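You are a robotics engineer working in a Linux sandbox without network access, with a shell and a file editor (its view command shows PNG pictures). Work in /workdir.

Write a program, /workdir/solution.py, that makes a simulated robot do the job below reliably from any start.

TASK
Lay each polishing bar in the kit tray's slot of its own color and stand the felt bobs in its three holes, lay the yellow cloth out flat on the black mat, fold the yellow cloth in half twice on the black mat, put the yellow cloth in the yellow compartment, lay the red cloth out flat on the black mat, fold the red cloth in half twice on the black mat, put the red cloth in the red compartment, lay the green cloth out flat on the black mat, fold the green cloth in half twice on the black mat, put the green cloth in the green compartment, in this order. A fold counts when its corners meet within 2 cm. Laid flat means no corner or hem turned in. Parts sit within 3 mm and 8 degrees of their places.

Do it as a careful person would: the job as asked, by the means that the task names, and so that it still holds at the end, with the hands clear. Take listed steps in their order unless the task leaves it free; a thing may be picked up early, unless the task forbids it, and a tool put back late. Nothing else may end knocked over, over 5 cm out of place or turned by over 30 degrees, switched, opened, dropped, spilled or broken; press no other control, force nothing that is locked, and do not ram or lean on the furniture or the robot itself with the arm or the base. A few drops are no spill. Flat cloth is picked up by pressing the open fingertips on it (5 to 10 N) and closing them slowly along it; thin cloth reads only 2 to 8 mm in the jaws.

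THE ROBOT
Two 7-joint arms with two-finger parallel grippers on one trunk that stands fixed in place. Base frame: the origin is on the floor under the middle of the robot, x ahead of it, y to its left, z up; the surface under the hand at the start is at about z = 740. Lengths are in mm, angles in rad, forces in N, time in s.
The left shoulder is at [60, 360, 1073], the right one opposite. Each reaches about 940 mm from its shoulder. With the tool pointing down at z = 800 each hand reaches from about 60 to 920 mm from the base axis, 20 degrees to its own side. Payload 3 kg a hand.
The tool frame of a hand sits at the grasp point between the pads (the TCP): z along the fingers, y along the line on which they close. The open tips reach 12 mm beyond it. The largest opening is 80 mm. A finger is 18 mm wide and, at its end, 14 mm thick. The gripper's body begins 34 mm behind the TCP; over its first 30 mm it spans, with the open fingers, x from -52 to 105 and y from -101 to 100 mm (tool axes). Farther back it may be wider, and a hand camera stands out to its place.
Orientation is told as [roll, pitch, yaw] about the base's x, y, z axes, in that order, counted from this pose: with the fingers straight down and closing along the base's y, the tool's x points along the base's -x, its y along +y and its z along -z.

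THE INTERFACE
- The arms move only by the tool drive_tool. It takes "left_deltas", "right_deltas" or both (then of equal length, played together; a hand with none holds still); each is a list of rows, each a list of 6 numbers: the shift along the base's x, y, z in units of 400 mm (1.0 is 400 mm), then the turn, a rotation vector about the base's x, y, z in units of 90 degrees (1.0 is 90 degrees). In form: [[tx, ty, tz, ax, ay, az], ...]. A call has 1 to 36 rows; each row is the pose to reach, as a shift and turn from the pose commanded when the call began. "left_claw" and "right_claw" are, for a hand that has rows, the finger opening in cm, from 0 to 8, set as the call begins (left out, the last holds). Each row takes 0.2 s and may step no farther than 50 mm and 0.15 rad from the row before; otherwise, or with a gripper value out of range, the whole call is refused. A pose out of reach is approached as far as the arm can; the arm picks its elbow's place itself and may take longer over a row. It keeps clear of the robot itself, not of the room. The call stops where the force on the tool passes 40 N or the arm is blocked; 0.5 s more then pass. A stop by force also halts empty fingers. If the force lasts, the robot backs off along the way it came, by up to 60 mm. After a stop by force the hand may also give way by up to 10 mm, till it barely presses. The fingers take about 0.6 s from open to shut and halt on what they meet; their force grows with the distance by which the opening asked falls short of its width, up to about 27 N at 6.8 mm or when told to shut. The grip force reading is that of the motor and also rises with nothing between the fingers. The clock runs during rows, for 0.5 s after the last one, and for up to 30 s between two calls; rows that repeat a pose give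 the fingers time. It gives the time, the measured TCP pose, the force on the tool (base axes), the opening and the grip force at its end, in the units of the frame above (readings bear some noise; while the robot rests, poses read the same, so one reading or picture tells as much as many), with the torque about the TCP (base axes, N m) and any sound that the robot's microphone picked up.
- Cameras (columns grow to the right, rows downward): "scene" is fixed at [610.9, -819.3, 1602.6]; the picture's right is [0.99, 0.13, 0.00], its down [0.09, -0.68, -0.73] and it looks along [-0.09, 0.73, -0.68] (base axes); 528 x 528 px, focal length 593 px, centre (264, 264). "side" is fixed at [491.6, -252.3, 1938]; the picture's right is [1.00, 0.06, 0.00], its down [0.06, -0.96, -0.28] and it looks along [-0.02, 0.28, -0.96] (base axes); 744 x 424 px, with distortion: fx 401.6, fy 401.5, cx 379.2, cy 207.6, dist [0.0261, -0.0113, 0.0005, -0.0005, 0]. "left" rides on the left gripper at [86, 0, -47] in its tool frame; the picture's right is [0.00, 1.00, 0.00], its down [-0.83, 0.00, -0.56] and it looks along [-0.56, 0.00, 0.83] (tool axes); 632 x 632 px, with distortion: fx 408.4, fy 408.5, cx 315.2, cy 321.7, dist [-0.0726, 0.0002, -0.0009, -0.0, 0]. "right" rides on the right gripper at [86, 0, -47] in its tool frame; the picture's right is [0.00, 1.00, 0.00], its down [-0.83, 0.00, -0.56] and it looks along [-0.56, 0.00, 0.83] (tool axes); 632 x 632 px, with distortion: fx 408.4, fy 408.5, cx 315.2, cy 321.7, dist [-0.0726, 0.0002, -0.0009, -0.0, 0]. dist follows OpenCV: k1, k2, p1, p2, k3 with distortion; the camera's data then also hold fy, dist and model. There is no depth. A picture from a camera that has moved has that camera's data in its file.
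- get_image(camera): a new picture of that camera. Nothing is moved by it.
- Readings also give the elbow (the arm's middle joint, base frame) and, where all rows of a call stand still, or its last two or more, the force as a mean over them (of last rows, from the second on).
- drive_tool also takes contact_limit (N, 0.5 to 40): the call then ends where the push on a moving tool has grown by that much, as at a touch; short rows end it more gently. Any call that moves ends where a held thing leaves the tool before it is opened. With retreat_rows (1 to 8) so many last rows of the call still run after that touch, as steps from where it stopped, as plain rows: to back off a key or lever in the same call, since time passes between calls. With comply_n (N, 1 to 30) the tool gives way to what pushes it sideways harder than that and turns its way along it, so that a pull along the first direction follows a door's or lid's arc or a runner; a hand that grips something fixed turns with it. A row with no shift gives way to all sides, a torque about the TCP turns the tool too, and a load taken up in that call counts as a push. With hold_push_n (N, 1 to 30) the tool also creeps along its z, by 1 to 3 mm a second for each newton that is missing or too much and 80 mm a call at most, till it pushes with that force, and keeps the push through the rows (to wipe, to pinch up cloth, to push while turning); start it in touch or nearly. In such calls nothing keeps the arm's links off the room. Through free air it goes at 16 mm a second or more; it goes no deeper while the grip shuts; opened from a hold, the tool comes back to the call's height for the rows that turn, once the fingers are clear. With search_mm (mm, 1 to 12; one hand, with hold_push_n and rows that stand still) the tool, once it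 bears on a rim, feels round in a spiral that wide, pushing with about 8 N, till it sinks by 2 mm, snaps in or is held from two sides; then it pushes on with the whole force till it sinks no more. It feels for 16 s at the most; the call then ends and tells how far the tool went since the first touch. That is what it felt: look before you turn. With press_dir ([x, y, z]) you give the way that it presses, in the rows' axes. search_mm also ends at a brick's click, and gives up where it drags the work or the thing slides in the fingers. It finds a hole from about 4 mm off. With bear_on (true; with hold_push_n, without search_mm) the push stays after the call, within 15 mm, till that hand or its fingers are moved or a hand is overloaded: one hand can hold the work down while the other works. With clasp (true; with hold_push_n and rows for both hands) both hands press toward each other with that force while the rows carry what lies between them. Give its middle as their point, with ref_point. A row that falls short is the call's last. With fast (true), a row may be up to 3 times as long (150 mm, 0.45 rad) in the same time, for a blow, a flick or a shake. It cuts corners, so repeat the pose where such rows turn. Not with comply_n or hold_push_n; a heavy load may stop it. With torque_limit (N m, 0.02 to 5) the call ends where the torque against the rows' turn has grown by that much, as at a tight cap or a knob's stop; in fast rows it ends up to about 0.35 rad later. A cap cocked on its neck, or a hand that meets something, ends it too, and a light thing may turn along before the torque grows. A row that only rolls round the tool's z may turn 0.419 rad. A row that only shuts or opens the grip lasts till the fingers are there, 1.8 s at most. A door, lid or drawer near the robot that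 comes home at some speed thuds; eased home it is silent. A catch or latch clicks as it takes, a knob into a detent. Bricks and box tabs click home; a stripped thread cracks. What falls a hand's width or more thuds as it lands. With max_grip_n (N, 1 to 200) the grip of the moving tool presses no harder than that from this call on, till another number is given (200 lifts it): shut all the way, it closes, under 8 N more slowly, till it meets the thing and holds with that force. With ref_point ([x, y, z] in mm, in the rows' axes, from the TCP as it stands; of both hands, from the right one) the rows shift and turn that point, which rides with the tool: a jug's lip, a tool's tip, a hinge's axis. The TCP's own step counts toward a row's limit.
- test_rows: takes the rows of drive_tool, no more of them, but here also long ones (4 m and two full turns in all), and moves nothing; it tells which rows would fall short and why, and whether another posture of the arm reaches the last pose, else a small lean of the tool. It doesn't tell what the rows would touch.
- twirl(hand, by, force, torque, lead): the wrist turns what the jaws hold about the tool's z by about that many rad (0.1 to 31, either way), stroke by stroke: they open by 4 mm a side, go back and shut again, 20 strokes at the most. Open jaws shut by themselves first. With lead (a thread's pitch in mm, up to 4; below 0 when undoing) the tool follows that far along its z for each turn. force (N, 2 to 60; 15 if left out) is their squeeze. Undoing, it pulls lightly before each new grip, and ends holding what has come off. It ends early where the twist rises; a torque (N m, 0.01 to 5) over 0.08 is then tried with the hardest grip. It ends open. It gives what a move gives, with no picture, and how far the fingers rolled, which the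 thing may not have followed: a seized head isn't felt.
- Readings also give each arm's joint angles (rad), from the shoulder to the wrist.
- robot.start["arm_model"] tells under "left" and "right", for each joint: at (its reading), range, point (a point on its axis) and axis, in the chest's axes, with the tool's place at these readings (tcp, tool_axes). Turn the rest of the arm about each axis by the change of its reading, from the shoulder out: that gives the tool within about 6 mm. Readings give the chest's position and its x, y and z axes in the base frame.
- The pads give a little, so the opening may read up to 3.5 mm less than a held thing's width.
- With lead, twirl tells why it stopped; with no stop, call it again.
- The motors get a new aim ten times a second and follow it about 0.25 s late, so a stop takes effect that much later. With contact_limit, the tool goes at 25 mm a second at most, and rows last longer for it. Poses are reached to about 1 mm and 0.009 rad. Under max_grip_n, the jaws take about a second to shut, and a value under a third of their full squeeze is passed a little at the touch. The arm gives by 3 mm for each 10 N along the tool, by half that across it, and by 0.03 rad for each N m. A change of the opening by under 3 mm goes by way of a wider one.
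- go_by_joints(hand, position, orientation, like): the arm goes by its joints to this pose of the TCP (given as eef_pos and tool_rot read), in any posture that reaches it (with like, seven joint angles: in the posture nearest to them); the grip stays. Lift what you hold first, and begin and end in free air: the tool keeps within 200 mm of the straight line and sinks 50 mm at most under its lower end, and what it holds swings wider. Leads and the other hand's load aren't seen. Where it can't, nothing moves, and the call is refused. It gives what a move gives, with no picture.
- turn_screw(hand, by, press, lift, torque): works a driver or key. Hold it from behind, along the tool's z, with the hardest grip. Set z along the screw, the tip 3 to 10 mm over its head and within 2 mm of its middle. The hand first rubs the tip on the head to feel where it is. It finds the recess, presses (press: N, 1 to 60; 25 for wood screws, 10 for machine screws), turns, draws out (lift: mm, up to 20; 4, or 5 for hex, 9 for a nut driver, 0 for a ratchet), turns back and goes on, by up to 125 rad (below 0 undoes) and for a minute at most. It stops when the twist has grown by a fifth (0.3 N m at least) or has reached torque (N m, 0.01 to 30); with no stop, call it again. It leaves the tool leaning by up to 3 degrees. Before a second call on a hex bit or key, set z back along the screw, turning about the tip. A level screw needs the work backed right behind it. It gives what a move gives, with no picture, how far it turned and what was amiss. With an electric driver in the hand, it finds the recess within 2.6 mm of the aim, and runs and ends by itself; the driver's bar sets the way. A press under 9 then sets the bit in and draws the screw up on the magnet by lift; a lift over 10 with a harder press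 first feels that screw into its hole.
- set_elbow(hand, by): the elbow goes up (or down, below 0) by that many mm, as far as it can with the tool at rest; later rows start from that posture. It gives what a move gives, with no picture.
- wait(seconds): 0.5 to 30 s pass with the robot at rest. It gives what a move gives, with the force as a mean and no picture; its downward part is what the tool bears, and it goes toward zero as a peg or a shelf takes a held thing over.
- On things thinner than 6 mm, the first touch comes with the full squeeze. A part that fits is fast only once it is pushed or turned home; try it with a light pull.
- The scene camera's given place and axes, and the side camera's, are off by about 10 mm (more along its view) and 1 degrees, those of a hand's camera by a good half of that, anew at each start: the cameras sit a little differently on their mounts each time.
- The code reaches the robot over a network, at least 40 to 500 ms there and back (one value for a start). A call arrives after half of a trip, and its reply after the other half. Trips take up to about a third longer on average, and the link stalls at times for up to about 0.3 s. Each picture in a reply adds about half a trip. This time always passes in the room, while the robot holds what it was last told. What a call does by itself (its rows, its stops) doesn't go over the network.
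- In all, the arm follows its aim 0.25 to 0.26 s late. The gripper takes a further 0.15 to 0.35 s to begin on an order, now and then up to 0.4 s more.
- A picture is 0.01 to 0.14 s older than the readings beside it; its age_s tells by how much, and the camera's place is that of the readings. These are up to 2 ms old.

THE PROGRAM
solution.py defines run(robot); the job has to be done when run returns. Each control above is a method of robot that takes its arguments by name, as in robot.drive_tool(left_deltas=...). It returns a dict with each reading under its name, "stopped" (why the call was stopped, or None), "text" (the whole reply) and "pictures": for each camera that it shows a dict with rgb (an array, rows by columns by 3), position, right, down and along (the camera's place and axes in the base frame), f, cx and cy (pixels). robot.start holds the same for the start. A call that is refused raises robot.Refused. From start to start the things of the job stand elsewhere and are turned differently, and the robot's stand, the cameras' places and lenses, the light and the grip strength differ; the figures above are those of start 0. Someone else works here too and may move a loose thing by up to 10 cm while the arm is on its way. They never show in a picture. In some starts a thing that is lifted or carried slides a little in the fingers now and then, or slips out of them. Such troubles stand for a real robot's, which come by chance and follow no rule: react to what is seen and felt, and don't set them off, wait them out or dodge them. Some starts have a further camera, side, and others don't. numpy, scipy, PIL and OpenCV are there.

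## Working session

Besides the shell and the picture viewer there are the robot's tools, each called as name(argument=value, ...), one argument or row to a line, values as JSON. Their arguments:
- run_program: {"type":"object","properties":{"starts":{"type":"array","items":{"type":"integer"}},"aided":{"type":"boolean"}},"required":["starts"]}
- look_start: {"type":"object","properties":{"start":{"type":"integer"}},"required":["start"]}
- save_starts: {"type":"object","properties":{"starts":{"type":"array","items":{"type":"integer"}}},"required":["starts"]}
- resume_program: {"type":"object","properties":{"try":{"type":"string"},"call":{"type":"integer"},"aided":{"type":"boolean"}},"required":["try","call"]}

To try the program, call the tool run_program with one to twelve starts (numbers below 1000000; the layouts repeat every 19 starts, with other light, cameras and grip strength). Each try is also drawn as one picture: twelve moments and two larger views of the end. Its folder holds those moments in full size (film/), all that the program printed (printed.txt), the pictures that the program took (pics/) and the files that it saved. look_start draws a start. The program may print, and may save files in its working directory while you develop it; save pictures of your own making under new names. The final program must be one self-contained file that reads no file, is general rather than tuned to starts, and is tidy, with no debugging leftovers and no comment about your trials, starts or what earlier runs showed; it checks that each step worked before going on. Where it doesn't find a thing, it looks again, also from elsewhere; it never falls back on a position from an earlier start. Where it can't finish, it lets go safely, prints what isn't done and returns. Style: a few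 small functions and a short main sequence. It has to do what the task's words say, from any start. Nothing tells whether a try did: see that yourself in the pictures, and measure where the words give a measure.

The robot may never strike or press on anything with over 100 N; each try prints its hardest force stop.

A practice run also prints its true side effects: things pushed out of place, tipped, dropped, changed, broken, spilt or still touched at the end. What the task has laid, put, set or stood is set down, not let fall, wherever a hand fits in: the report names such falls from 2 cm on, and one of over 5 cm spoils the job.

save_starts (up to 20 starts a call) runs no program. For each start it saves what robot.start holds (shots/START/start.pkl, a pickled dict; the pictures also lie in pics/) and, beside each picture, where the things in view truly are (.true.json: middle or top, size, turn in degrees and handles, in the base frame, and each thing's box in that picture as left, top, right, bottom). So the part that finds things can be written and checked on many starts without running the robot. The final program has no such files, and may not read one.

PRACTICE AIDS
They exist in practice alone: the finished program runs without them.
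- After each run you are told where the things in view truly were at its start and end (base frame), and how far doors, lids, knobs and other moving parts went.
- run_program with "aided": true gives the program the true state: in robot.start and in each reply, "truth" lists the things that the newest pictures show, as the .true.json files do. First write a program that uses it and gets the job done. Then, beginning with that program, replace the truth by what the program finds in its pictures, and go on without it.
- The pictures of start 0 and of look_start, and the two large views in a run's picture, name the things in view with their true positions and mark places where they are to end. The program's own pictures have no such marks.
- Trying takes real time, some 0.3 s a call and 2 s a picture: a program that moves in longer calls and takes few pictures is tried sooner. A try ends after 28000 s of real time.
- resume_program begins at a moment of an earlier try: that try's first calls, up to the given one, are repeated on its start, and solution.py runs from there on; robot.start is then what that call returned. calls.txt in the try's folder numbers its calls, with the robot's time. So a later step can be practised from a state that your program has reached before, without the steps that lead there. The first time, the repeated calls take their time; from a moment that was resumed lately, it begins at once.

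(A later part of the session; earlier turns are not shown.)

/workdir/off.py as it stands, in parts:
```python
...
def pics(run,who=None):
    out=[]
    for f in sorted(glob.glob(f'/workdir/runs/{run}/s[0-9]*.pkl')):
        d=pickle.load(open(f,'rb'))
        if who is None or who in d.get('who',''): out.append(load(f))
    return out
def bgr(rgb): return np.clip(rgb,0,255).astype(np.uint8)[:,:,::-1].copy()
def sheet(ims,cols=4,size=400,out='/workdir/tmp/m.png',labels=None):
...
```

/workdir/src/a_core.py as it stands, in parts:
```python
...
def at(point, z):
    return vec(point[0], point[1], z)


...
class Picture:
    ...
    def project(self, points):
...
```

run_program(
  starts=[0,1,2,9,10,11,13,14,15,16,17,18],
  aided=true,
)

```text
start 0: the program ran to its end; ended at 86 s after 46 calls; force stops 0; side effects: none; picture: runs/009_start0/film.png
truly, at the start (base frame, mm): felt bob middle [728.0, -94.0, 772.0], turned -62.0 degrees; felt bob middle [747.0, -129.0, 772.0], turned -62.0 degrees; felt bob middle [766.0, -165.0, 772.0], turned -62.0 degrees; white polishing bar middle [732.0, 62.0, 752.0], turned -96.0 degrees; brown polishing bar middle [690.0, 1.0, 752.0], turned -97.0 degrees; blue polishing bar middle [714.0, 140.0, 752.0], turned -94.0 degrees; yellow cloth middle [430.0, 384.0, 755.0]; black mat top [480.0, 130.0, 743.0], turned -90.0 degrees; yellow compartment top [427.0, -122.0, 746.0], turned -90.0 degrees; red cloth middle [602.0, 380.0, 753.0]; red compartment top [427.0, -288.0, 746.0], turned -90.0 degrees; green cloth middle [716.0, 236.0, 755.0]; green compartment top [593.0, -288.0, 746.0], turned -90.0 degrees; cream impeller middle [385.0, -550.0, 746.0], turned -76.0 degrees; hose tail middle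 [560.0, -545.0, 776.0], turned -90.0 degrees; cream impeller middle [467.0, -550.0, 746.0], turned -68.0 degrees
truly, at the end (base frame, mm): felt bob middle [728.0, -94.0, 772.0], turned -62.0 degrees; felt bob middle [747.0, -129.0, 772.0], turned -62.0 degrees; felt bob middle [766.0, -165.0, 772.0], turned -62.0 degrees; white polishing bar middle [732.0, 62.0, 752.0], turned -96.0 degrees; brown polishing bar middle [690.0, 1.0, 752.0], turned -97.0 degrees; blue polishing bar middle [714.0, 140.0, 752.0], turned -94.0 degrees; yellow cloth middle [430.0, 384.0, 755.0]; black mat top [480.0, 130.0, 743.0], turned -90.0 degrees; yellow compartment top [427.0, -122.0, 746.0], turned -90.0 degrees; red cloth middle [602.0, 380.0, 753.0]; red compartment top [427.0, -288.0, 746.0], turned -90.0 degrees; green cloth middle [716.0, 236.0, 755.0]; green compartment top [593.0, -288.0, 746.0], turned -90.0 degrees; polishing kit tray middle [510.0, -205.0, 757.0], turned -90.0 degrees; red poppet middle [560.0, -489.0, 765.0], turned -90.0 degrees; small drilled block middle [560.0, -515.0, 751.0], turned -90.0 degrees

start 1: the program ran to its end; ended at 93 s after 46 calls; force stops 0; side effects: none; picture: runs/009_start1/film.png
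truly, at the start (base frame, mm): felt bob middle [761.0, -102.0, 772.0], turned -120.0 degrees; felt bob middle [741.0, -137.0, 772.0], turned -120.0 degrees; felt bob middle [721.0, -172.0, 772.0], turned -120.0 degrees; white polishing bar middle [714.0, 56.0, 752.0], turned -87.0 degrees; brown polishing bar middle [690.0, -2.0, 752.0], turned -92.0 degrees; blue polishing bar middle [722.0, 137.0, 752.0], turned -81.0 degrees; yellow cloth middle [430.0, 384.0, 755.0]; black mat top [480.0, 130.0, 743.0], turned -90.0 degrees; yellow compartment top [427.0, -122.0, 746.0], turned -90.0 degrees; red cloth middle [602.0, 380.0, 753.0]; red compartment top [427.0, -288.0, 746.0], turned -90.0 degrees; green cloth middle [716.0, 236.0, 755.0]; green compartment top [593.0, -288.0, 746.0], turned -90.0 degrees; narrow drilled block middle [741.0, -137.0, 751.0], turned -120.0 degrees; polishing kit tray middle [510.0, -205.0, 757.0], turned -90.0 degrees; red poppet middle [560.0, -489.0, 765.0], turned -90.0 degrees
truly, at the end (base frame, mm): felt bob middle [761.0, -102.0, 772.0], turned -120.0 degrees; felt bob middle [741.0, -137.0, 772.0], turned -120.0 degrees; felt bob middle [721.0, -172.0, 772.0], turned -120.0 degrees; white polishing bar middle [714.0, 56.0, 752.0], turned -87.0 degrees; brown polishing bar middle [690.0, -2.0, 752.0], turned -92.0 degrees; blue polishing bar middle [722.0, 137.0, 752.0], turned -81.0 degrees; yellow cloth middle [430.0, 384.0, 755.0]; black mat top [480.0, 130.0, 743.0], turned -90.0 degrees; yellow compartment top [427.0, -122.0, 746.0], turned -90.0 degrees; red cloth middle [602.0, 380.0, 753.0]; red compartment top [427.0, -288.0, 746.0], turned -90.0 degrees; green cloth middle [716.0, 236.0, 755.0]; green compartment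 top [593.0, -288.0, 746.0], turned -90.0 degrees; polishing kit tray middle [510.0, -205.0, 757.0], turned -90.0 degrees; cream impeller middle [385.0, -550.0, 746.0], turned -76.0 degrees

start 2: the program ran to its end; ended at 85 s after 46 calls; force stops 0; side effects: none; picture: runs/009_start2/film.png
truly, at the start (base frame, mm): felt bob middle [797.0, 0.0, 772.0], turned -66.0 degrees; felt bob middle [813.0, -37.0, 772.0], turned -66.0 degrees; felt bob middle [830.0, -73.0, 772.0], turned -66.0 degrees; white polishing bar middle [690.0, 58.0, 752.0], turned -87.0 degrees; brown polishing bar middle [701.0, 0.0, 752.0], turned -83.0 degrees; blue polishing bar middle [736.0, 131.0, 752.0], turned -77.0 degrees; yellow cloth middle [430.0, 384.0, 755.0]; black mat top [480.0, 130.0, 743.0], turned -90.0 degrees; yellow compartment top [427.0, -122.0, 746.0], turned -90.0 degrees; red cloth middle [602.0, 380.0, 753.0]; red compartment top [427.0, -288.0, 746.0], turned -90.0 degrees; green cloth middle [716.0, 236.0, 755.0]; green compartment top [593.0, -288.0, 746.0], turned -90.0 degrees; cream impeller middle [385.0, -550.0, 746.0], turned -76.0 degrees; hose tail middle [560.0, -545.0, 776.0], turned -90.0 degrees; cream impeller middle [467.0, -550.0, 746.0], turned -68.0 degrees
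truly, at the end (base frame, mm): felt bob middle [797.0, 0.0, 772.0], turned -66.0 degrees; felt bob middle [813.0, -37.0, 772.0], turned -66.0 degrees; felt bob middle [830.0, -73.0, 772.0], turned -66.0 degrees; white polishing bar middle [690.0, 58.0, 752.0], turned -87.0 degrees; brown polishing bar middle [701.0, 0.0, 752.0], turned -83.0 degrees; blue polishing bar middle [736.0, 131.0, 752.0], turned -77.0 degrees; yellow cloth middle [430.0, 384.0, 755.0]; black mat top [480.0, 130.0, 743.0], turned -90.0 degrees; yellow compartment top [427.0, -122.0, 746.0], turned -90.0 degrees; red cloth middle [602.0, 380.0, 753.0]; red compartment top [427.0, -288.0, 746.0], turned -90.0 degrees; green cloth middle [716.0, 236.0, 755.0]; green compartment top [593.0, -288.0, 746.0], turned -90.0 degrees; polishing kit tray middle [510.0, -205.0, 757.0], turned -90.0 degrees; red poppet middle [560.0, -489.0, 765.0], turned -90.0 degrees; small drilled block middle [560.0, -515.0, 751.0], turned -90.0 degrees

start 9: the program ran to its end; ended at 97 s after 46 calls; force stops 0; side effects: none; picture: runs/009_start9/film.png
truly, at the start (base frame, mm): felt bob middle [776.0, -63.0, 772.0], turned -120.0 degrees; felt bob middle [756.0, -98.0, 772.0], turned -120.0 degrees; felt bob middle [736.0, -133.0, 772.0], turned -120.0 degrees; white polishing bar middle [691.0, 50.0, 752.0], turned -83.0 degrees; brown polishing bar middle [690.0, -2.0, 752.0], turned -92.0 degrees; blue polishing bar middle [738.0, 111.0, 752.0], turned -79.0 degrees; yellow cloth middle [430.0, 384.0, 755.0]; black mat top [480.0, 130.0, 743.0], turned -90.0 degrees; yellow compartment top [427.0, -122.0, 746.0], turned -90.0 degrees; red cloth middle [602.0, 380.0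, 753.0]; red compartment top [427.0, -288.0, 746.0], turned -90.0 degrees; green cloth middle [716.0, 236.0, 755.0]; green compartment top [593.0, -288.0, 746.0], turned -90.0 degrees; polishing kit tray middle [510.0, -205.0, 757.0], turned -90.0 degrees; narrow drilled block middle [756.0, -98.0, 751.0], turned -120.0 degrees
truly, at the end (base frame, mm): felt bob middle [776.0, -63.0, 772.0], turned -120.0 degrees; felt bob middle [756.0, -98.0, 772.0], turned -120.0 degrees; felt bob middle [736.0, -133.0, 772.0], turned -120.0 degrees; white polishing bar middle [691.0, 50.0, 752.0], turned -83.0 degrees; brown polishing bar middle [690.0, -2.0, 752.0], turned -92.0 degrees; blue polishing bar middle [738.0, 111.0, 752.0], turned -79.0 degrees; yellow cloth middle [430.0, 384.0, 755.0]; black mat top [480.0, 130.0, 743.0], turned -90.0 degrees; yellow compartment top [427.0, -122.0, 746.0], turned -90.0 degrees; red cloth middle [602.0, 380.0, 753.0]; red compartment top [427.0, -288.0, 746.0], turned -90.0 degrees; green cloth middle [716.0, 236.0, 755.0]; green compartment top [593.0, -288.0, 746.0], turned -90.0 degrees; polishing kit tray middle [510.0, -205.0, 757.0], turned -90.0 degrees; red poppet middle [560.0, -489.0, 765.0], turned -90.0 degrees; small drilled block middle [560.0, -515.0, 751.0], turned -90.0 degrees

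start 10: the program ran to its end; ended at 87 s after 46 calls; force stops 0; side effects: none; picture: runs/009_start10/film.png
truly, at the start (base frame, mm): felt bob middle [737.0, -75.0, 772.0], turned -103.0 degrees; felt bob middle [729.0, -114.0, 772.0], turned -103.0 degrees; felt bob middle [720.0, -153.0, 772.0], turned -103.0 degrees; white polishing bar middle [720.0, 54.0, 752.0], turned -89.0 degrees; brown polishing bar middle [700.0, 5.0, 752.0], turned -93.0 degrees; blue polishing bar middle [698.0, 123.0, 752.0], turned -72.0 degrees; yellow cloth middle [429.0, 384.0, 755.0]; black mat top [480.0, 130.0, 743.0], turned -90.0 degrees; yellow compartment top [427.0, -122.0, 746.0], turned -90.0 degrees; red cloth middle [602.0, 380.0, 753.0]; red compartment top [427.0, -288.0, 746.0], turned -90.0 degrees; green cloth middle [716.0, 237.0, 755.0]; green compartment top [593.0, -288.0, 746.0], turned -90.0 degrees; polishing kit tray middle [510.0, -205.0, 757.0], turned -90.0 degrees; narrow drilled block middle [729.0, -114.0, 751.0], turned -103.0 degrees
truly, at the end (base frame, mm): felt bob middle [737.0, -75.0, 772.0], turned -103.0 degrees; felt bob middle [729.0, -114.0, 772.0], turned -103.0 degrees; felt bob middle [720.0, -153.0, 772.0], turned -103.0 degrees; white polishing bar middle [720.0, 54.0, 752.0], turned -89.0 degrees; brown polishing bar middle [700.0, 5.0, 752.0], turned -93.0 degrees; blue polishing bar middle [698.0, 123.0, 752.0], turned -72.0 degrees; yellow cloth middle [429.0, 384.0, 755.0]; black mat top [480.0, 130.0, 743.0], turned -90.0 degrees; yellow compartment top [427.0, -122.0, 746.0], turned -90.0 degrees; red cloth middle [602.0, 380.0, 753.0]; red compartment top [427.0, -288.0, 746.0], turned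 -90.0 degrees; green cloth middle [716.0, 237.0, 755.0]; green compartment top [593.0, -288.0, 746.0], turned -90.0 degrees; polishing kit tray middle [510.0, -205.0, 757.0], turned -90.0 degrees; red poppet middle [560.0, -489.0, 765.0], turned -90.0 degrees; small drilled block middle [560.0, -515.0, 751.0], turned -90.0 degrees

start 11: the program ran to its end; ended at 89 s after 46 calls; force stops 0; side effects: none; picture: runs/009_start11/film.png
truly, at the start (base frame, mm): felt bob middle [727.0, -145.0, 772.0], turned -94.0 degrees; felt bob middle [724.0, -184.0, 772.0], turned -94.0 degrees; felt bob middle [721.0, -224.0, 772.0], turned -94.0 degrees; white polishing bar middle [723.0, 64.0, 752.0], turned -84.0 degrees; brown polishing bar middle [712.0, 13.0, 752.0], turned -88.0 degrees; blue polishing bar middle [713.0, 138.0, 752.0], turned -93.0 degrees; yellow cloth middle [429.0, 384.0, 755.0]; black mat top [480.0, 130.0, 743.0], turned -90.0 degrees; yellow compartment top [427.0, -122.0, 746.0], turned -90.0 degrees; red cloth middle [602.0, 380.0, 753.0]; red compartment top [427.0, -288.0, 746.0], turned -90.0 degrees; green cloth middle [716.0, 237.0, 755.0]; green compartment top [593.0, -288.0, 746.0], turned -90.0 degrees; polishing kit tray middle [510.0, -205.0, 757.0], turned -90.0 degrees; narrow drilled block middle [724.0, -184.0, 751.0], turned -94.0 degrees
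truly, at the end (base frame, mm): felt bob middle [727.0, -145.0, 772.0], turned -94.0 degrees; felt bob middle [724.0, -184.0, 772.0], turned -94.0 degrees; felt bob middle [721.0, -224.0, 772.0], turned -94.0 degrees; white polishing bar middle [723.0, 64.0, 752.0], turned -84.0 degrees; brown polishing bar middle [712.0, 13.0, 752.0], turned -88.0 degrees; blue polishing bar middle [713.0, 138.0, 752.0], turned -93.0 degrees; yellow cloth middle [429.0, 384.0, 755.0]; black mat top [480.0, 130.0, 743.0], turned -90.0 degrees; yellow compartment top [427.0, -122.0, 746.0], turned -90.0 degrees; red cloth middle [602.0, 380.0, 753.0]; red compartment top [427.0, -288.0, 746.0], turned -90.0 degrees; green cloth middle [716.0, 237.0, 755.0]; green compartment top [593.0, -288.0, 746.0], turned -90.0 degrees; polishing kit tray middle [510.0, -205.0, 757.0], turned -90.0 degrees; red poppet middle [560.0, -489.0, 765.0], turned -90.0 degrees; small drilled block middle [560.0, -515.0, 751.0], turned -90.0 degrees

start 13: the program ran to its end; ended at 93 s after 46 calls; force stops 0; side effects: none; picture: runs/009_start13/film.png
truly, at the start (base frame, mm): felt bob middle [749.0, -66.0, 772.0], turned -93.0 degrees; felt bob middle [747.0, -106.0, 772.0], turned -93.0 degrees; felt bob middle [745.0, -146.0, 772.0], turned -93.0 degrees; white polishing bar middle [729.0, 57.0, 752.0], turned -81.0 degrees; brown polishing bar middle [690.0, -2.0, 752.0], turned -92.0 degrees; blue polishing bar middle [732.0, 120.0, 752.0], turned -99.0 degrees; yellow cloth middle [430.0, 384.0, 755.0]; black mat top [480.0, 130.0, 743.0], turned -90.0 degrees; yellow compartment top [427.0, -122.0, 746.0], turned -90.0 degrees; red cloth middle [602.0,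 380.0, 753.0]; red compartment top [427.0, -288.0, 746.0], turned -90.0 degrees; green cloth middle [716.0, 236.0, 755.0]; green compartment top [593.0, -288.0, 746.0], turned -90.0 degrees; cream impeller middle [385.0, -550.0, 746.0], turned -76.0 degrees; cream impeller middle [467.0, -550.0, 746.0], turned -68.0 degrees; cream impeller middle [385.0, -635.0, 746.0], turned -90.0 degrees
truly, at the end (base frame, mm): felt bob middle [749.0, -66.0, 772.0], turned -93.0 degrees; felt bob middle [747.0, -106.0, 772.0], turned -93.0 degrees; felt bob middle [745.0, -146.0, 772.0], turned -93.0 degrees; white polishing bar middle [729.0, 57.0, 752.0], turned -81.0 degrees; brown polishing bar middle [690.0, -2.0, 752.0], turned -92.0 degrees; blue polishing bar middle [732.0, 120.0, 752.0], turned -99.0 degrees; yellow cloth middle [430.0, 384.0, 755.0]; black mat top [480.0, 130.0, 743.0], turned -90.0 degrees; yellow compartment top [427.0, -122.0, 746.0], turned -90.0 degrees; red cloth middle [602.0, 380.0, 753.0]; red compartment top [427.0, -288.0, 746.0], turned -90.0 degrees; green cloth middle [716.0, 236.0, 755.0]; green compartment top [593.0, -288.0, 746.0], turned -90.0 degrees; polishing kit tray middle [510.0, -205.0, 757.0], turned -90.0 degrees; red poppet middle [560.0, -489.0, 765.0], turned -90.0 degrees; small drilled block middle [560.0, -515.0, 751.0], turned -90.0 degrees

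start 14: the program ran to its end; ended at 102 s after 46 calls; force stops 0; side effects: none; picture: runs/009_start14/film.png
truly, at the start (base frame, mm): felt bob middle [775.0, -22.0, 772.0], turned -89.0 degrees; felt bob middle [776.0, -62.0, 772.0], turned -89.0 degrees; felt bob middle [777.0, -102.0, 772.0], turned -89.0 degrees; white polishing bar middle [723.0, 61.0, 752.0], turned -80.0 degrees; brown polishing bar middle [677.0, 1.0, 752.0], turned -95.0 degrees; blue polishing bar middle [728.0, 134.0, 752.0], turned -92.0 degrees; yellow cloth middle [430.0, 384.0, 755.0]; black mat top [480.0, 130.0, 743.0], turned -90.0 degrees; yellow compartment top [427.0, -122.0, 746.0], turned -90.0 degrees; red cloth middle [602.0, 380.0, 753.0]; red compartment top [427.0, -288.0, 746.0], turned -90.0 degrees; green cloth middle [716.0, 236.0, 755.0]; green compartment top [593.0, -288.0, 746.0], turned -90.0 degrees; cream impeller middle [385.0, -550.0, 746.0], turned -76.0 degrees; cream impeller middle [467.0, -550.0, 746.0], turned -68.0 degrees; cream impeller middle [385.0, -635.0, 746.0], turned -90.0 degrees
truly, at the end (base frame, mm): felt bob middle [775.0, -22.0, 772.0], turned -89.0 degrees; felt bob middle [776.0, -62.0, 772.0], turned -89.0 degrees; felt bob middle [777.0, -102.0, 772.0], turned -89.0 degrees; white polishing bar middle [723.0, 61.0, 752.0], turned -80.0 degrees; brown polishing bar middle [677.0, 1.0, 752.0], turned -95.0 degrees; blue polishing bar middle [728.0, 134.0, 752.0], turned -92.0 degrees; yellow cloth middle [430.0, 384.0, 755.0]; black mat top [480.0, 130.0, 743.0], turned -90.0 degrees; yellow compartment top [427.0, -122.0, 746.0], turned -90.0 degrees; red cloth middle [602.0, 380.0, 753.0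]; red compartment top [427.0, -288.0, 746.0], turned -90.0 degrees; green cloth middle [716.0, 236.0, 755.0]; green compartment top [593.0, -288.0, 746.0], turned -90.0 degrees; polishing kit tray middle [510.0, -205.0, 757.0], turned -90.0 degrees; red poppet middle [560.0, -489.0, 765.0], turned -90.0 degrees; small drilled block middle [560.0, -515.0, 751.0], turned -90.0 degrees

start 15: the program ran to its end; ended at 97 s after 46 calls; force stops 0; side effects: none; picture: runs/009_start15/film.png
truly, at the start (base frame, mm): felt bob middle [712.0, -91.0, 772.0], turned -108.0 degrees; felt bob middle [700.0, -129.0, 772.0], turned -108.0 degrees; felt bob middle [688.0, -167.0, 772.0], turned -108.0 degrees; white polishing bar middle [676.0, 103.0, 752.0], turned -84.0 degrees; brown polishing bar middle [640.0, 48.0, 752.0], turned -92.0 degrees; blue polishing bar middle [694.0, 154.0, 752.0], turned -88.0 degrees; yellow cloth middle [380.0, 434.0, 755.0]; black mat top [430.0, 180.0, 743.0], turned -90.0 degrees; yellow compartment top [377.0, -72.0, 746.0], turned -90.0 degrees; red cloth middle [552.0, 430.0, 753.0]; red compartment top [377.0, -238.0, 746.0], turned -90.0 degrees; green cloth middle [666.0, 286.0, 755.0]; green compartment top [543.0, -238.0, 746.0], turned -90.0 degrees; polishing kit tray middle [460.0, -155.0, 757.0], turned -90.0 degrees
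truly, at the end (base frame, mm): felt bob middle [712.0, -91.0, 772.0], turned -108.0 degrees; felt bob middle [700.0, -129.0, 772.0], turned -108.0 degrees; felt bob middle [688.0, -167.0, 772.0], turned -108.0 degrees; white polishing bar middle [676.0, 103.0, 752.0], turned -84.0 degrees; brown polishing bar middle [640.0, 48.0, 752.0], turned -92.0 degrees; blue polishing bar middle [694.0, 154.0, 752.0], turned -88.0 degrees; yellow cloth middle [380.0, 434.0, 755.0]; black mat top [430.0, 180.0, 743.0], turned -90.0 degrees; yellow compartment top [377.0, -72.0, 746.0], turned -90.0 degrees; red cloth middle [552.0, 430.0, 753.0]; red compartment top [377.0, -238.0, 746.0], turned -90.0 degrees; green cloth middle [666.0, 286.0, 755.0]; green compartment top [543.0, -238.0, 746.0], turned -90.0 degrees; polishing kit tray middle [460.0, -155.0, 757.0], turned -90.0 degrees; red poppet middle [510.0, -439.0, 765.0], turned -90.0 degrees; small drilled block middle [510.0, -465.0, 751.0], turned -90.0 degrees

start 16: the program ran to its end; ended at 88 s after 46 calls; force stops 0; side effects: none; picture: runs/009_start16/film.png
truly, at the start (base frame, mm): felt bob middle [784.0, -5.0, 772.0], turned -86.0 degrees; felt bob middle [786.0, -45.0, 772.0], turned -86.0 degrees; felt bob middle [789.0, -85.0, 772.0], turned -86.0 degrees; white polishing bar middle [729.0, 58.0, 752.0], turned -76.0 degrees; brown polishing bar middle [686.0, 1.0, 752.0], turned -91.0 degrees; blue polishing bar middle [695.0, 145.0, 752.0], turned -90.0 degrees; yellow cloth middle [430.0, 384.0, 755.0]; black mat top [480.0, 130.0, 743.0], turned -90.0 degrees; yellow compartment top [427.0, -122.0, 746.0], turned -90.0 degrees; red cloth middle [602.0, 380.0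, 753.0]; red compartment top [427.0, -288.0, 746.0], turned -90.0 degrees; green cloth middle [716.0, 236.0, 755.0]; green compartment top [593.0, -288.0, 746.0], turned -90.0 degrees; cream impeller middle [385.0, -550.0, 746.0], turned -76.0 degrees; cream impeller middle [467.0, -550.0, 746.0], turned -68.0 degrees; cream impeller middle [385.0, -635.0, 746.0], turned -90.0 degrees
truly, at the end (base frame, mm): felt bob middle [784.0, -5.0, 772.0], turned -86.0 degrees; felt bob middle [786.0, -45.0, 772.0], turned -86.0 degrees; felt bob middle [789.0, -85.0, 772.0], turned -86.0 degrees; white polishing bar middle [729.0, 58.0, 752.0], turned -76.0 degrees; brown polishing bar middle [686.0, 1.0, 752.0], turned -91.0 degrees; blue polishing bar middle [695.0, 145.0, 752.0], turned -90.0 degrees; yellow cloth middle [430.0, 384.0, 755.0]; black mat top [480.0, 130.0, 743.0], turned -90.0 degrees; yellow compartment top [427.0, -122.0, 746.0], turned -90.0 degrees; red cloth middle [602.0, 380.0, 753.0]; red compartment top [427.0, -288.0, 746.0], turned -90.0 degrees; green cloth middle [716.0, 236.0, 755.0]; green compartment top [593.0, -288.0, 746.0], turned -90.0 degrees; polishing kit tray middle [510.0, -205.0, 757.0], turned -90.0 degrees; red poppet middle [560.0, -489.0, 765.0], turned -90.0 degrees; small drilled block middle [560.0, -515.0, 751.0], turned -90.0 degrees

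start 17: the program ran to its end; ended at 92 s after 46 calls; force stops 0; side effects: none; picture: runs/009_start17/film.png
truly, at the start (base frame, mm): felt bob middle [811.0, -42.0, 772.0], turned -106.0 degrees; felt bob middle [800.0, -81.0, 772.0], turned -106.0 degrees; felt bob middle [789.0, -119.0, 772.0], turned -106.0 degrees; white polishing bar middle [784.0, 114.0, 752.0], turned -91.0 degrees; brown polishing bar middle [789.0, 52.0, 752.0], turned -88.0 degrees; blue polishing bar middle [764.0, 173.0, 752.0], turned -109.0 degrees; yellow cloth middle [480.0, 434.0, 755.0]; black mat top [530.0, 180.0, 743.0], turned -90.0 degrees; yellow compartment top [477.0, -72.0, 746.0], turned -90.0 degrees; red cloth middle [652.0, 430.0, 753.0]; red compartment top [477.0, -238.0, 746.0], turned -90.0 degrees; green cloth middle [766.0, 286.0, 755.0]; green compartment top [643.0, -238.0, 746.0], turned -90.0 degrees; cream impeller middle [435.0, -585.0, 746.0], turned -90.0 degrees; cream impeller middle [435.0, -500.0, 746.0], turned -76.0 degrees; cream impeller middle [517.0, -585.0, 746.0], turned -99.0 degrees
truly, at the end (base frame, mm): felt bob middle [811.0, -42.0, 772.0], turned -106.0 degrees; felt bob middle [800.0, -81.0, 772.0], turned -106.0 degrees; felt bob middle [789.0, -119.0, 772.0], turned -106.0 degrees; white polishing bar middle [784.0, 114.0, 752.0], turned -91.0 degrees; brown polishing bar middle [789.0, 52.0, 752.0], turned -88.0 degrees; blue polishing bar middle [764.0, 173.0, 752.0], turned -109.0 degrees; yellow cloth middle [480.0, 434.0, 755.0]; black mat top [530.0, 180.0, 743.0], turned -90.0 degrees; yellow compartment top [477.0, -72.0, 746.0], turned -90.0 degrees; red cloth middle [652.0, 430.0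, 753.0]; red compartment top [477.0, -238.0, 746.0], turned -90.0 degrees; green cloth middle [766.0, 286.0, 755.0]; green compartment top [643.0, -238.0, 746.0], turned -90.0 degrees; polishing kit tray middle [560.0, -155.0, 757.0], turned -90.0 degrees; red poppet middle [610.0, -439.0, 765.0], turned -90.0 degrees; cream impeller middle [517.0, -500.0, 746.0], turned -68.0 degrees

start 18: the program ran to its end; ended at 88 s after 46 calls; force stops 0; side effects: none; picture: runs/009_start18/film.png
truly, at the start (base frame, mm): felt bob middle [761.0, -108.0, 772.0], turned -74.0 degrees; felt bob middle [772.0, -146.0, 772.0], turned -74.0 degrees; felt bob middle [783.0, -185.0, 772.0], turned -74.0 degrees; white polishing bar middle [728.0, 70.0, 752.0], turned -93.0 degrees; brown polishing bar middle [706.0, 8.0, 752.0], turned -95.0 degrees; blue polishing bar middle [696.0, 130.0, 752.0], turned -95.0 degrees; yellow cloth middle [429.0, 384.0, 755.0]; black mat top [480.0, 130.0, 743.0], turned -90.0 degrees; yellow compartment top [427.0, -122.0, 746.0], turned -90.0 degrees; red cloth middle [602.0, 380.0, 753.0]; red compartment top [427.0, -288.0, 746.0], turned -90.0 degrees; green cloth middle [716.0, 237.0, 755.0]; green compartment top [593.0, -288.0, 746.0], turned -90.0 degrees; polishing kit tray middle [510.0, -205.0, 757.0], turned -90.0 degrees; narrow drilled block middle [772.0, -146.0, 751.0], turned -74.0 degrees; red poppet middle [560.0, -489.0, 765.0], turned -90.0 degrees
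truly, at the end (base frame, mm): felt bob middle [761.0, -108.0, 772.0], turned -74.0 degrees; felt bob middle [772.0, -146.0, 772.0], turned -74.0 degrees; felt bob middle [783.0, -185.0, 772.0], turned -74.0 degrees; white polishing bar middle [728.0, 70.0, 752.0], turned -93.0 degrees; brown polishing bar middle [706.0, 8.0, 752.0], turned -95.0 degrees; blue polishing bar middle [696.0, 130.0, 752.0], turned -95.0 degrees; yellow cloth middle [429.0, 384.0, 755.0]; black mat top [480.0, 130.0, 743.0], turned -90.0 degrees; yellow compartment top [427.0, -122.0, 746.0], turned -90.0 degrees; red cloth middle [602.0, 380.0, 753.0]; red compartment top [427.0, -288.0, 746.0], turned -90.0 degrees; green cloth middle [716.0, 237.0, 755.0]; green compartment top [593.0, -288.0, 746.0], turned -90.0 degrees; polishing kit tray middle [510.0, -205.0, 757.0], turned -90.0 degrees; red poppet middle [560.0, -489.0, 765.0], turned -90.0 degrees; small drilled block middle [560.0, -515.0, 751.0], turned -90.0 degrees
```

```bash
cd /workdir; for s in 0 1 2 9 10 11 13 14 15 16 17 18; do grep -h -E "^mat|Error|Trouble|short|reach" runs/009_start$s/log.txt | cut -c1-250; done
```

```text
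mat [479.3,128.8,742.1] 0.53 mounts [1.1,1.1,5.0,-0.0,-0.4,-0.9] [-0.3,-0.1,9.9,-0.2,0.5,-0.1] gains [103.5999984741211,99.9000015258789,96.80000305175781] [102.69999694824219,100.4000015258789,97.0999984741211]
mat [480.7,129.4,741.5] 0.70 mounts [-7.5,0.5,-3.4,-0.4,0.2,-0.8] [7.4,-2.4,-2.7,0.1,-0.1,-1.0] gains [99.9000015258789,98.30000305175781,101.80000305175781] [101.0,99.0,100.0999984741211]
t64 tray_view n25 r[583.7,-122.9,892.5] F[1,0,0] w80.4 g0  right hand out of reach, approached as far as the arm can: row 19 (row 19: joint 7 at its end (1 is at the shoulder); short by 1.0 mm and 0.07 rad)
mat [479.8,130.6,741.3] -0.16 mounts [0.1,-0.7,-13.2,-0.7,0.1,0.2] [3.1,6.6,19.2,-0.2,-0.4,0.8] gains [98.19999694824219,99.4000015258789,102.5] [90.4000015258789,102.19999694824219,109.19999694824219]
t58 tray_view n25 r[583.1,-121.0,891.5] F[-2,0,0] w79.8 g0  right hand out of reach, approached as far as the arm can: row 19 (row 19: joint 7 at its end (1 is at the shoulder); short by 0.0 mm and 0.07 rad)
mat [479.8,129.5,742.3] 0.47 mounts [-2.2,1.1,-9.1,0.4,0.2,-1.0] [-2.0,4.2,-5.4,-0.5,0.2,-0.5] gains [99.4000015258789,100.5,100.0999984741211] [96.0,101.5,102.69999694824219]
t67 tray_view n25 r[581.4,-121.8,893.6] F[0,0,1] w79.6 g0  right hand out of reach, approached as far as the arm can: row 19 (row 19: joint 7 at its end (1 is at the shoulder); short by 0.0 mm and 0.07 rad)
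mat [480.0,129.8,742.0] 0.14 mounts [-0.6,-2.7,3.8,0.0,-0.4,-0.4] [0.1,-4.6,-6.0,-0.7,-0.5,0.1] gains [100.5999984741211,100.0999984741211,99.19999694824219] [102.9000015258789,100.80000305175781,96.5]
t64 tray_view n25 r[640.7,-115.0,947.4] F[-1,1,0] w80.0 g0  right hand out of reach, approached as far as the arm can: row 12 (row 12: joint 7 at its end (1 is at the shoulder); short by 2.0 mm and 0.052 rad)
mat [480.3,131.0,740.4] -0.23 mounts [1.5,4.9,5.3,0.1,0.4,0.8] [0.7,-2.4,-2.9,0.0,0.2,0.2] gains [99.0999984741211,99.69999694824219,101.19999694824219] [96.19999694824219,100.0999984741211,104.0]
mat [479.9,129.8,742.4] -0.36 mounts [-9.6,2.6,1.6,0.2,0.1,0.8] [2.5,5.9,7.0,-0.3,-0.3,0.1] gains [100.9000015258789,99.0999984741211,100.0999984741211] [99.0999984741211,99.5,101.5]
t68 tray_view n25 r[640.4,-115.5,946.8] F[0,1,0] w79.9 g0  right hand out of reach, approached as far as the arm can: row 12 (row 12: joint 7 at its end (1 is at the shoulder); short by 3.0 mm and 0.052 rad)
mat [481.0,131.1,741.4] 0.22 mounts [4.3,-2.7,-3.8,0.3,0.4,0.0] [-3.7,-1.9,16.2,-0.4,0.6,-0.4] gains [102.19999694824219,99.80000305175781,98.0999984741211] [100.5999984741211,101.0999984741211,98.30000305175781]
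mat [429.6,180.6,740.8] -0.10 mounts [6.3,-2.2,3.5,-0.1,0.7,0.2] [-5.8,3.8,-6.5,0.3,0.6,0.4] gains [100.0,99.9000015258789,100.0999984741211] [100.0,100.19999694824219,99.80000305175781]
mat [479.0,129.4,743.1] 0.14 mounts [-0.9,-3.2,-10.8,0.0,-0.3,-0.1] [-4.0,-6.3,1.3,-0.0,-0.6,0.5] gains [108.69999694824219,101.19999694824219,91.5999984741211] [104.19999694824219,104.0,92.69999694824219]
t61 tray_view n25 r[581.2,-121.7,894.1] F[0,1,1] w80.0 g0  right hand out of reach, approached as far as the arm can: row 19 (row 19: joint 7 at its end (1 is at the shoulder); short by 0.0 mm and 0.07 rad)
mat [531.2,179.2,741.3] 0.21 mounts [0.5,5.9,1.3,0.1,0.6,0.3] [0.9,-1.3,-0.0,-0.3,-0.8,-0.3] gains [101.69999694824219,101.0,97.4000015258789] [103.4000015258789,100.5999984741211,96.19999694824219]
mat [480.1,130.4,742.4] 0.32 mounts [1.0,-0.5,1.7,0.1,-0.1,-0.6] [-3.1,-5.1,13.3,0.0,0.5,-0.7] gains [99.69999694824219,100.5,99.69999694824219] [101.19999694824219,101.0,97.9000015258789]
t61 tray_view n25 r[582.2,-122.0,893.5] F[-1,0,0] w80.0 g0  right hand out of reach, approached as far as the arm can: row 19 (row 19: joint 7 at its end (1 is at the shoulder); short by 1.0 mm and 0.07 rad)
```

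```bash
cd /workdir; cat > tmp/v1.py <<'EOF'
from off import *
import sys
P=pics(sys.argv[1],'tray_view')
ims=[]
for p in P:
    im=bgr(p.rgb)
    for t in p.d['truth'] or []:
        if 'foot_top_z' in t:
            c=at(t['centre'],t['foot_top_z'][1]); u=p.project(c); cv2.circle(im,tuple(int(round(x)) for x in u),2,(255,0,255),-1)
    ims.append(im)
sheet(ims,4,500)
EOF
PYTHONPATH=. python3 tmp/v1.py 009_start2
```

```text
Traceback (most recent call last):
  File "/workdir/tmp/v1.py", line 1, in <module>
    from off import *
  File "/workdir/off.py", line 3, in <module>
    exec(''.join(open(f).read() for f in sorted(glob.glob('/workdir/src/[a-y]_*.py'))),globals())
    ~~~~^^^^^^^^^^^^^^^^^^^^^^^^^^^^^^^^^^^^^^^^^^^^^^^^^^^^^^^^^^^^^^^^^^^^^^^^^^^^^^^^^^^^^^^^^
  File "<string>", line 4, in <module>
ModuleNotFoundError: No module named 'cv2'
```

View /workdir/tmp/m.png

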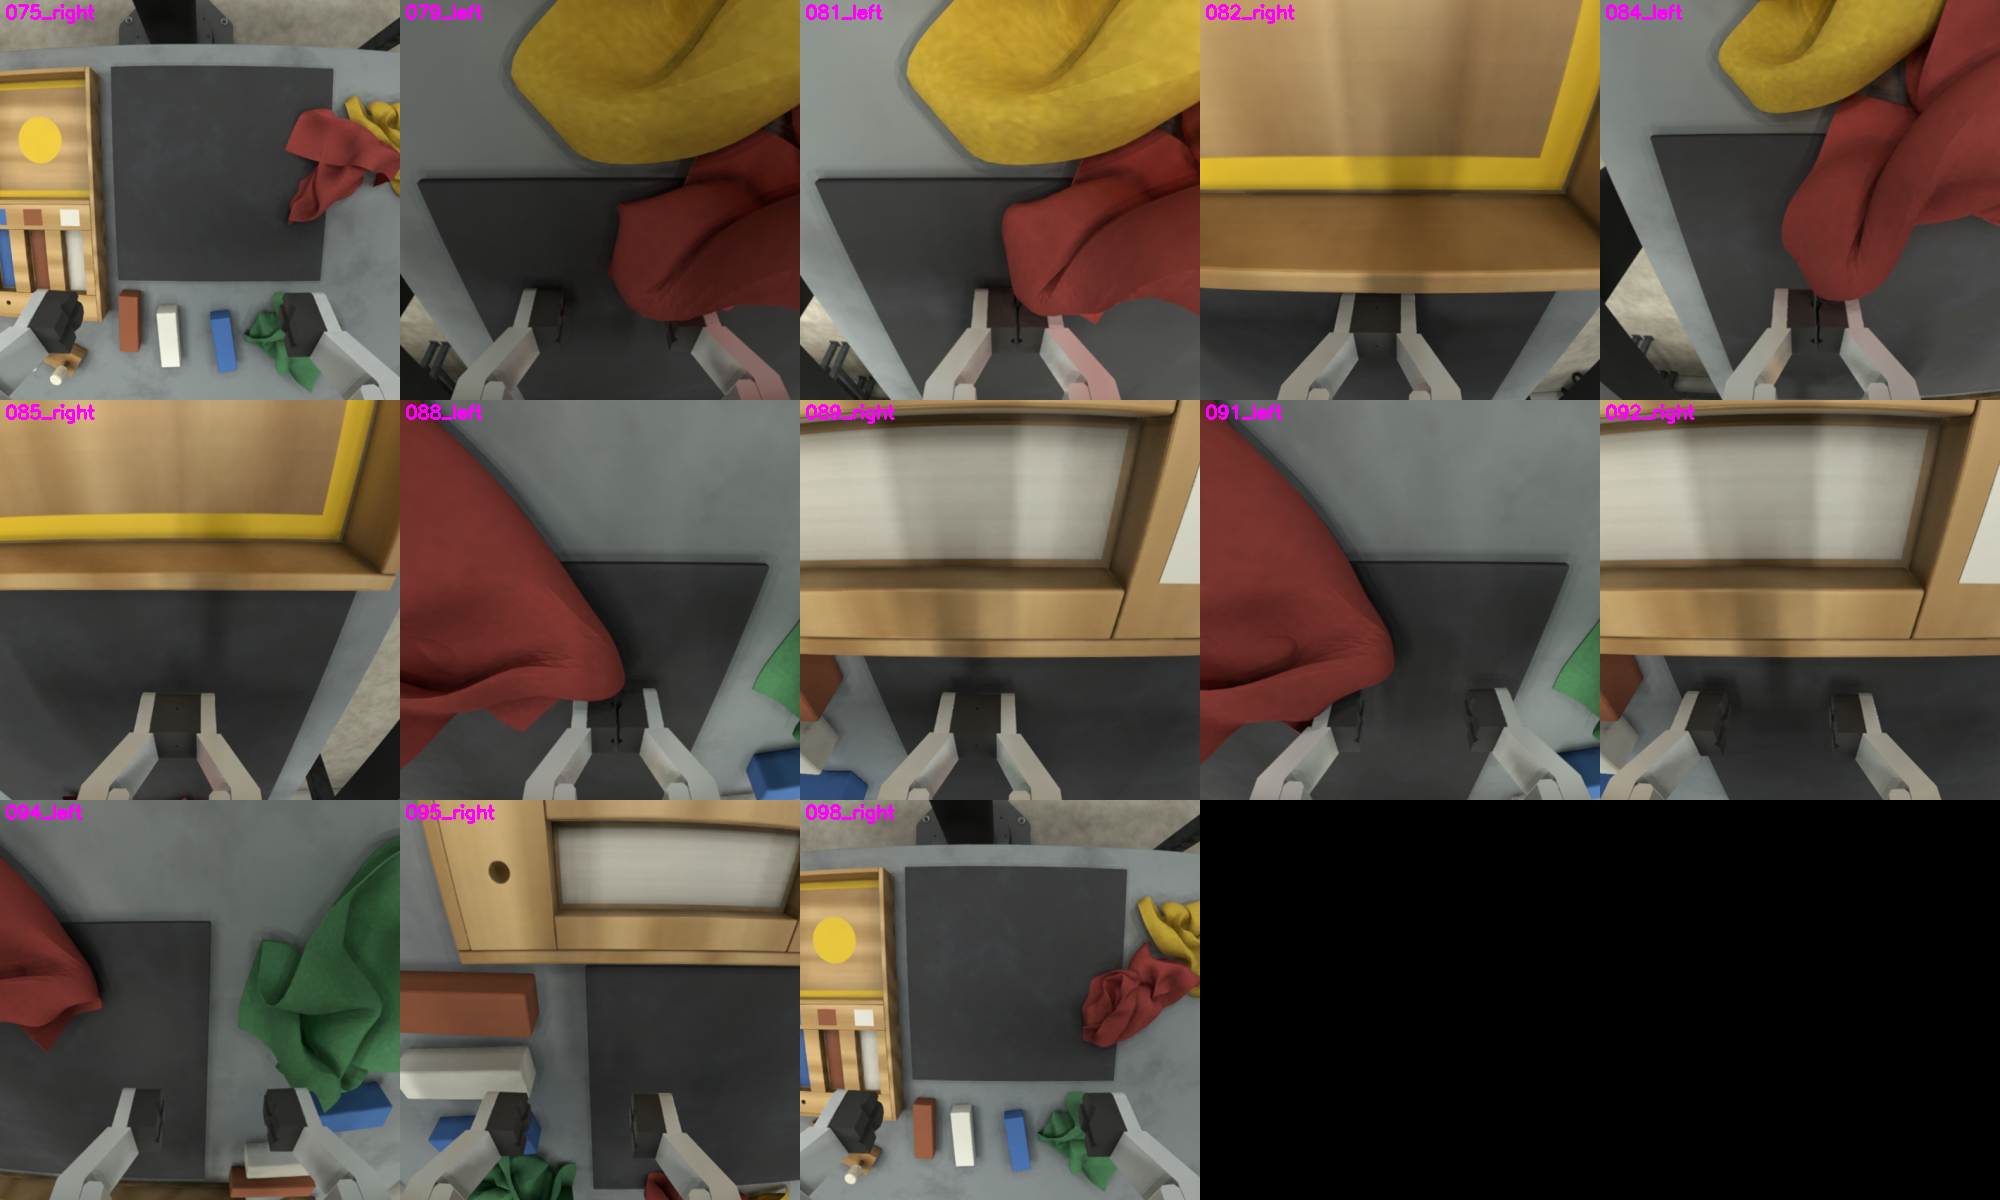

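```bash
cd /workdir; echo $PYTHONPATH; cat > py <<'EOF'
#!/bin/bash
cd /workdir; PYTHONPATH=$PYTHONPATH:/workdir exec python3 "$@"
EOF
chmod +x py; ./py tmp/v1.py 009_start2
```

```text
(no output)
```

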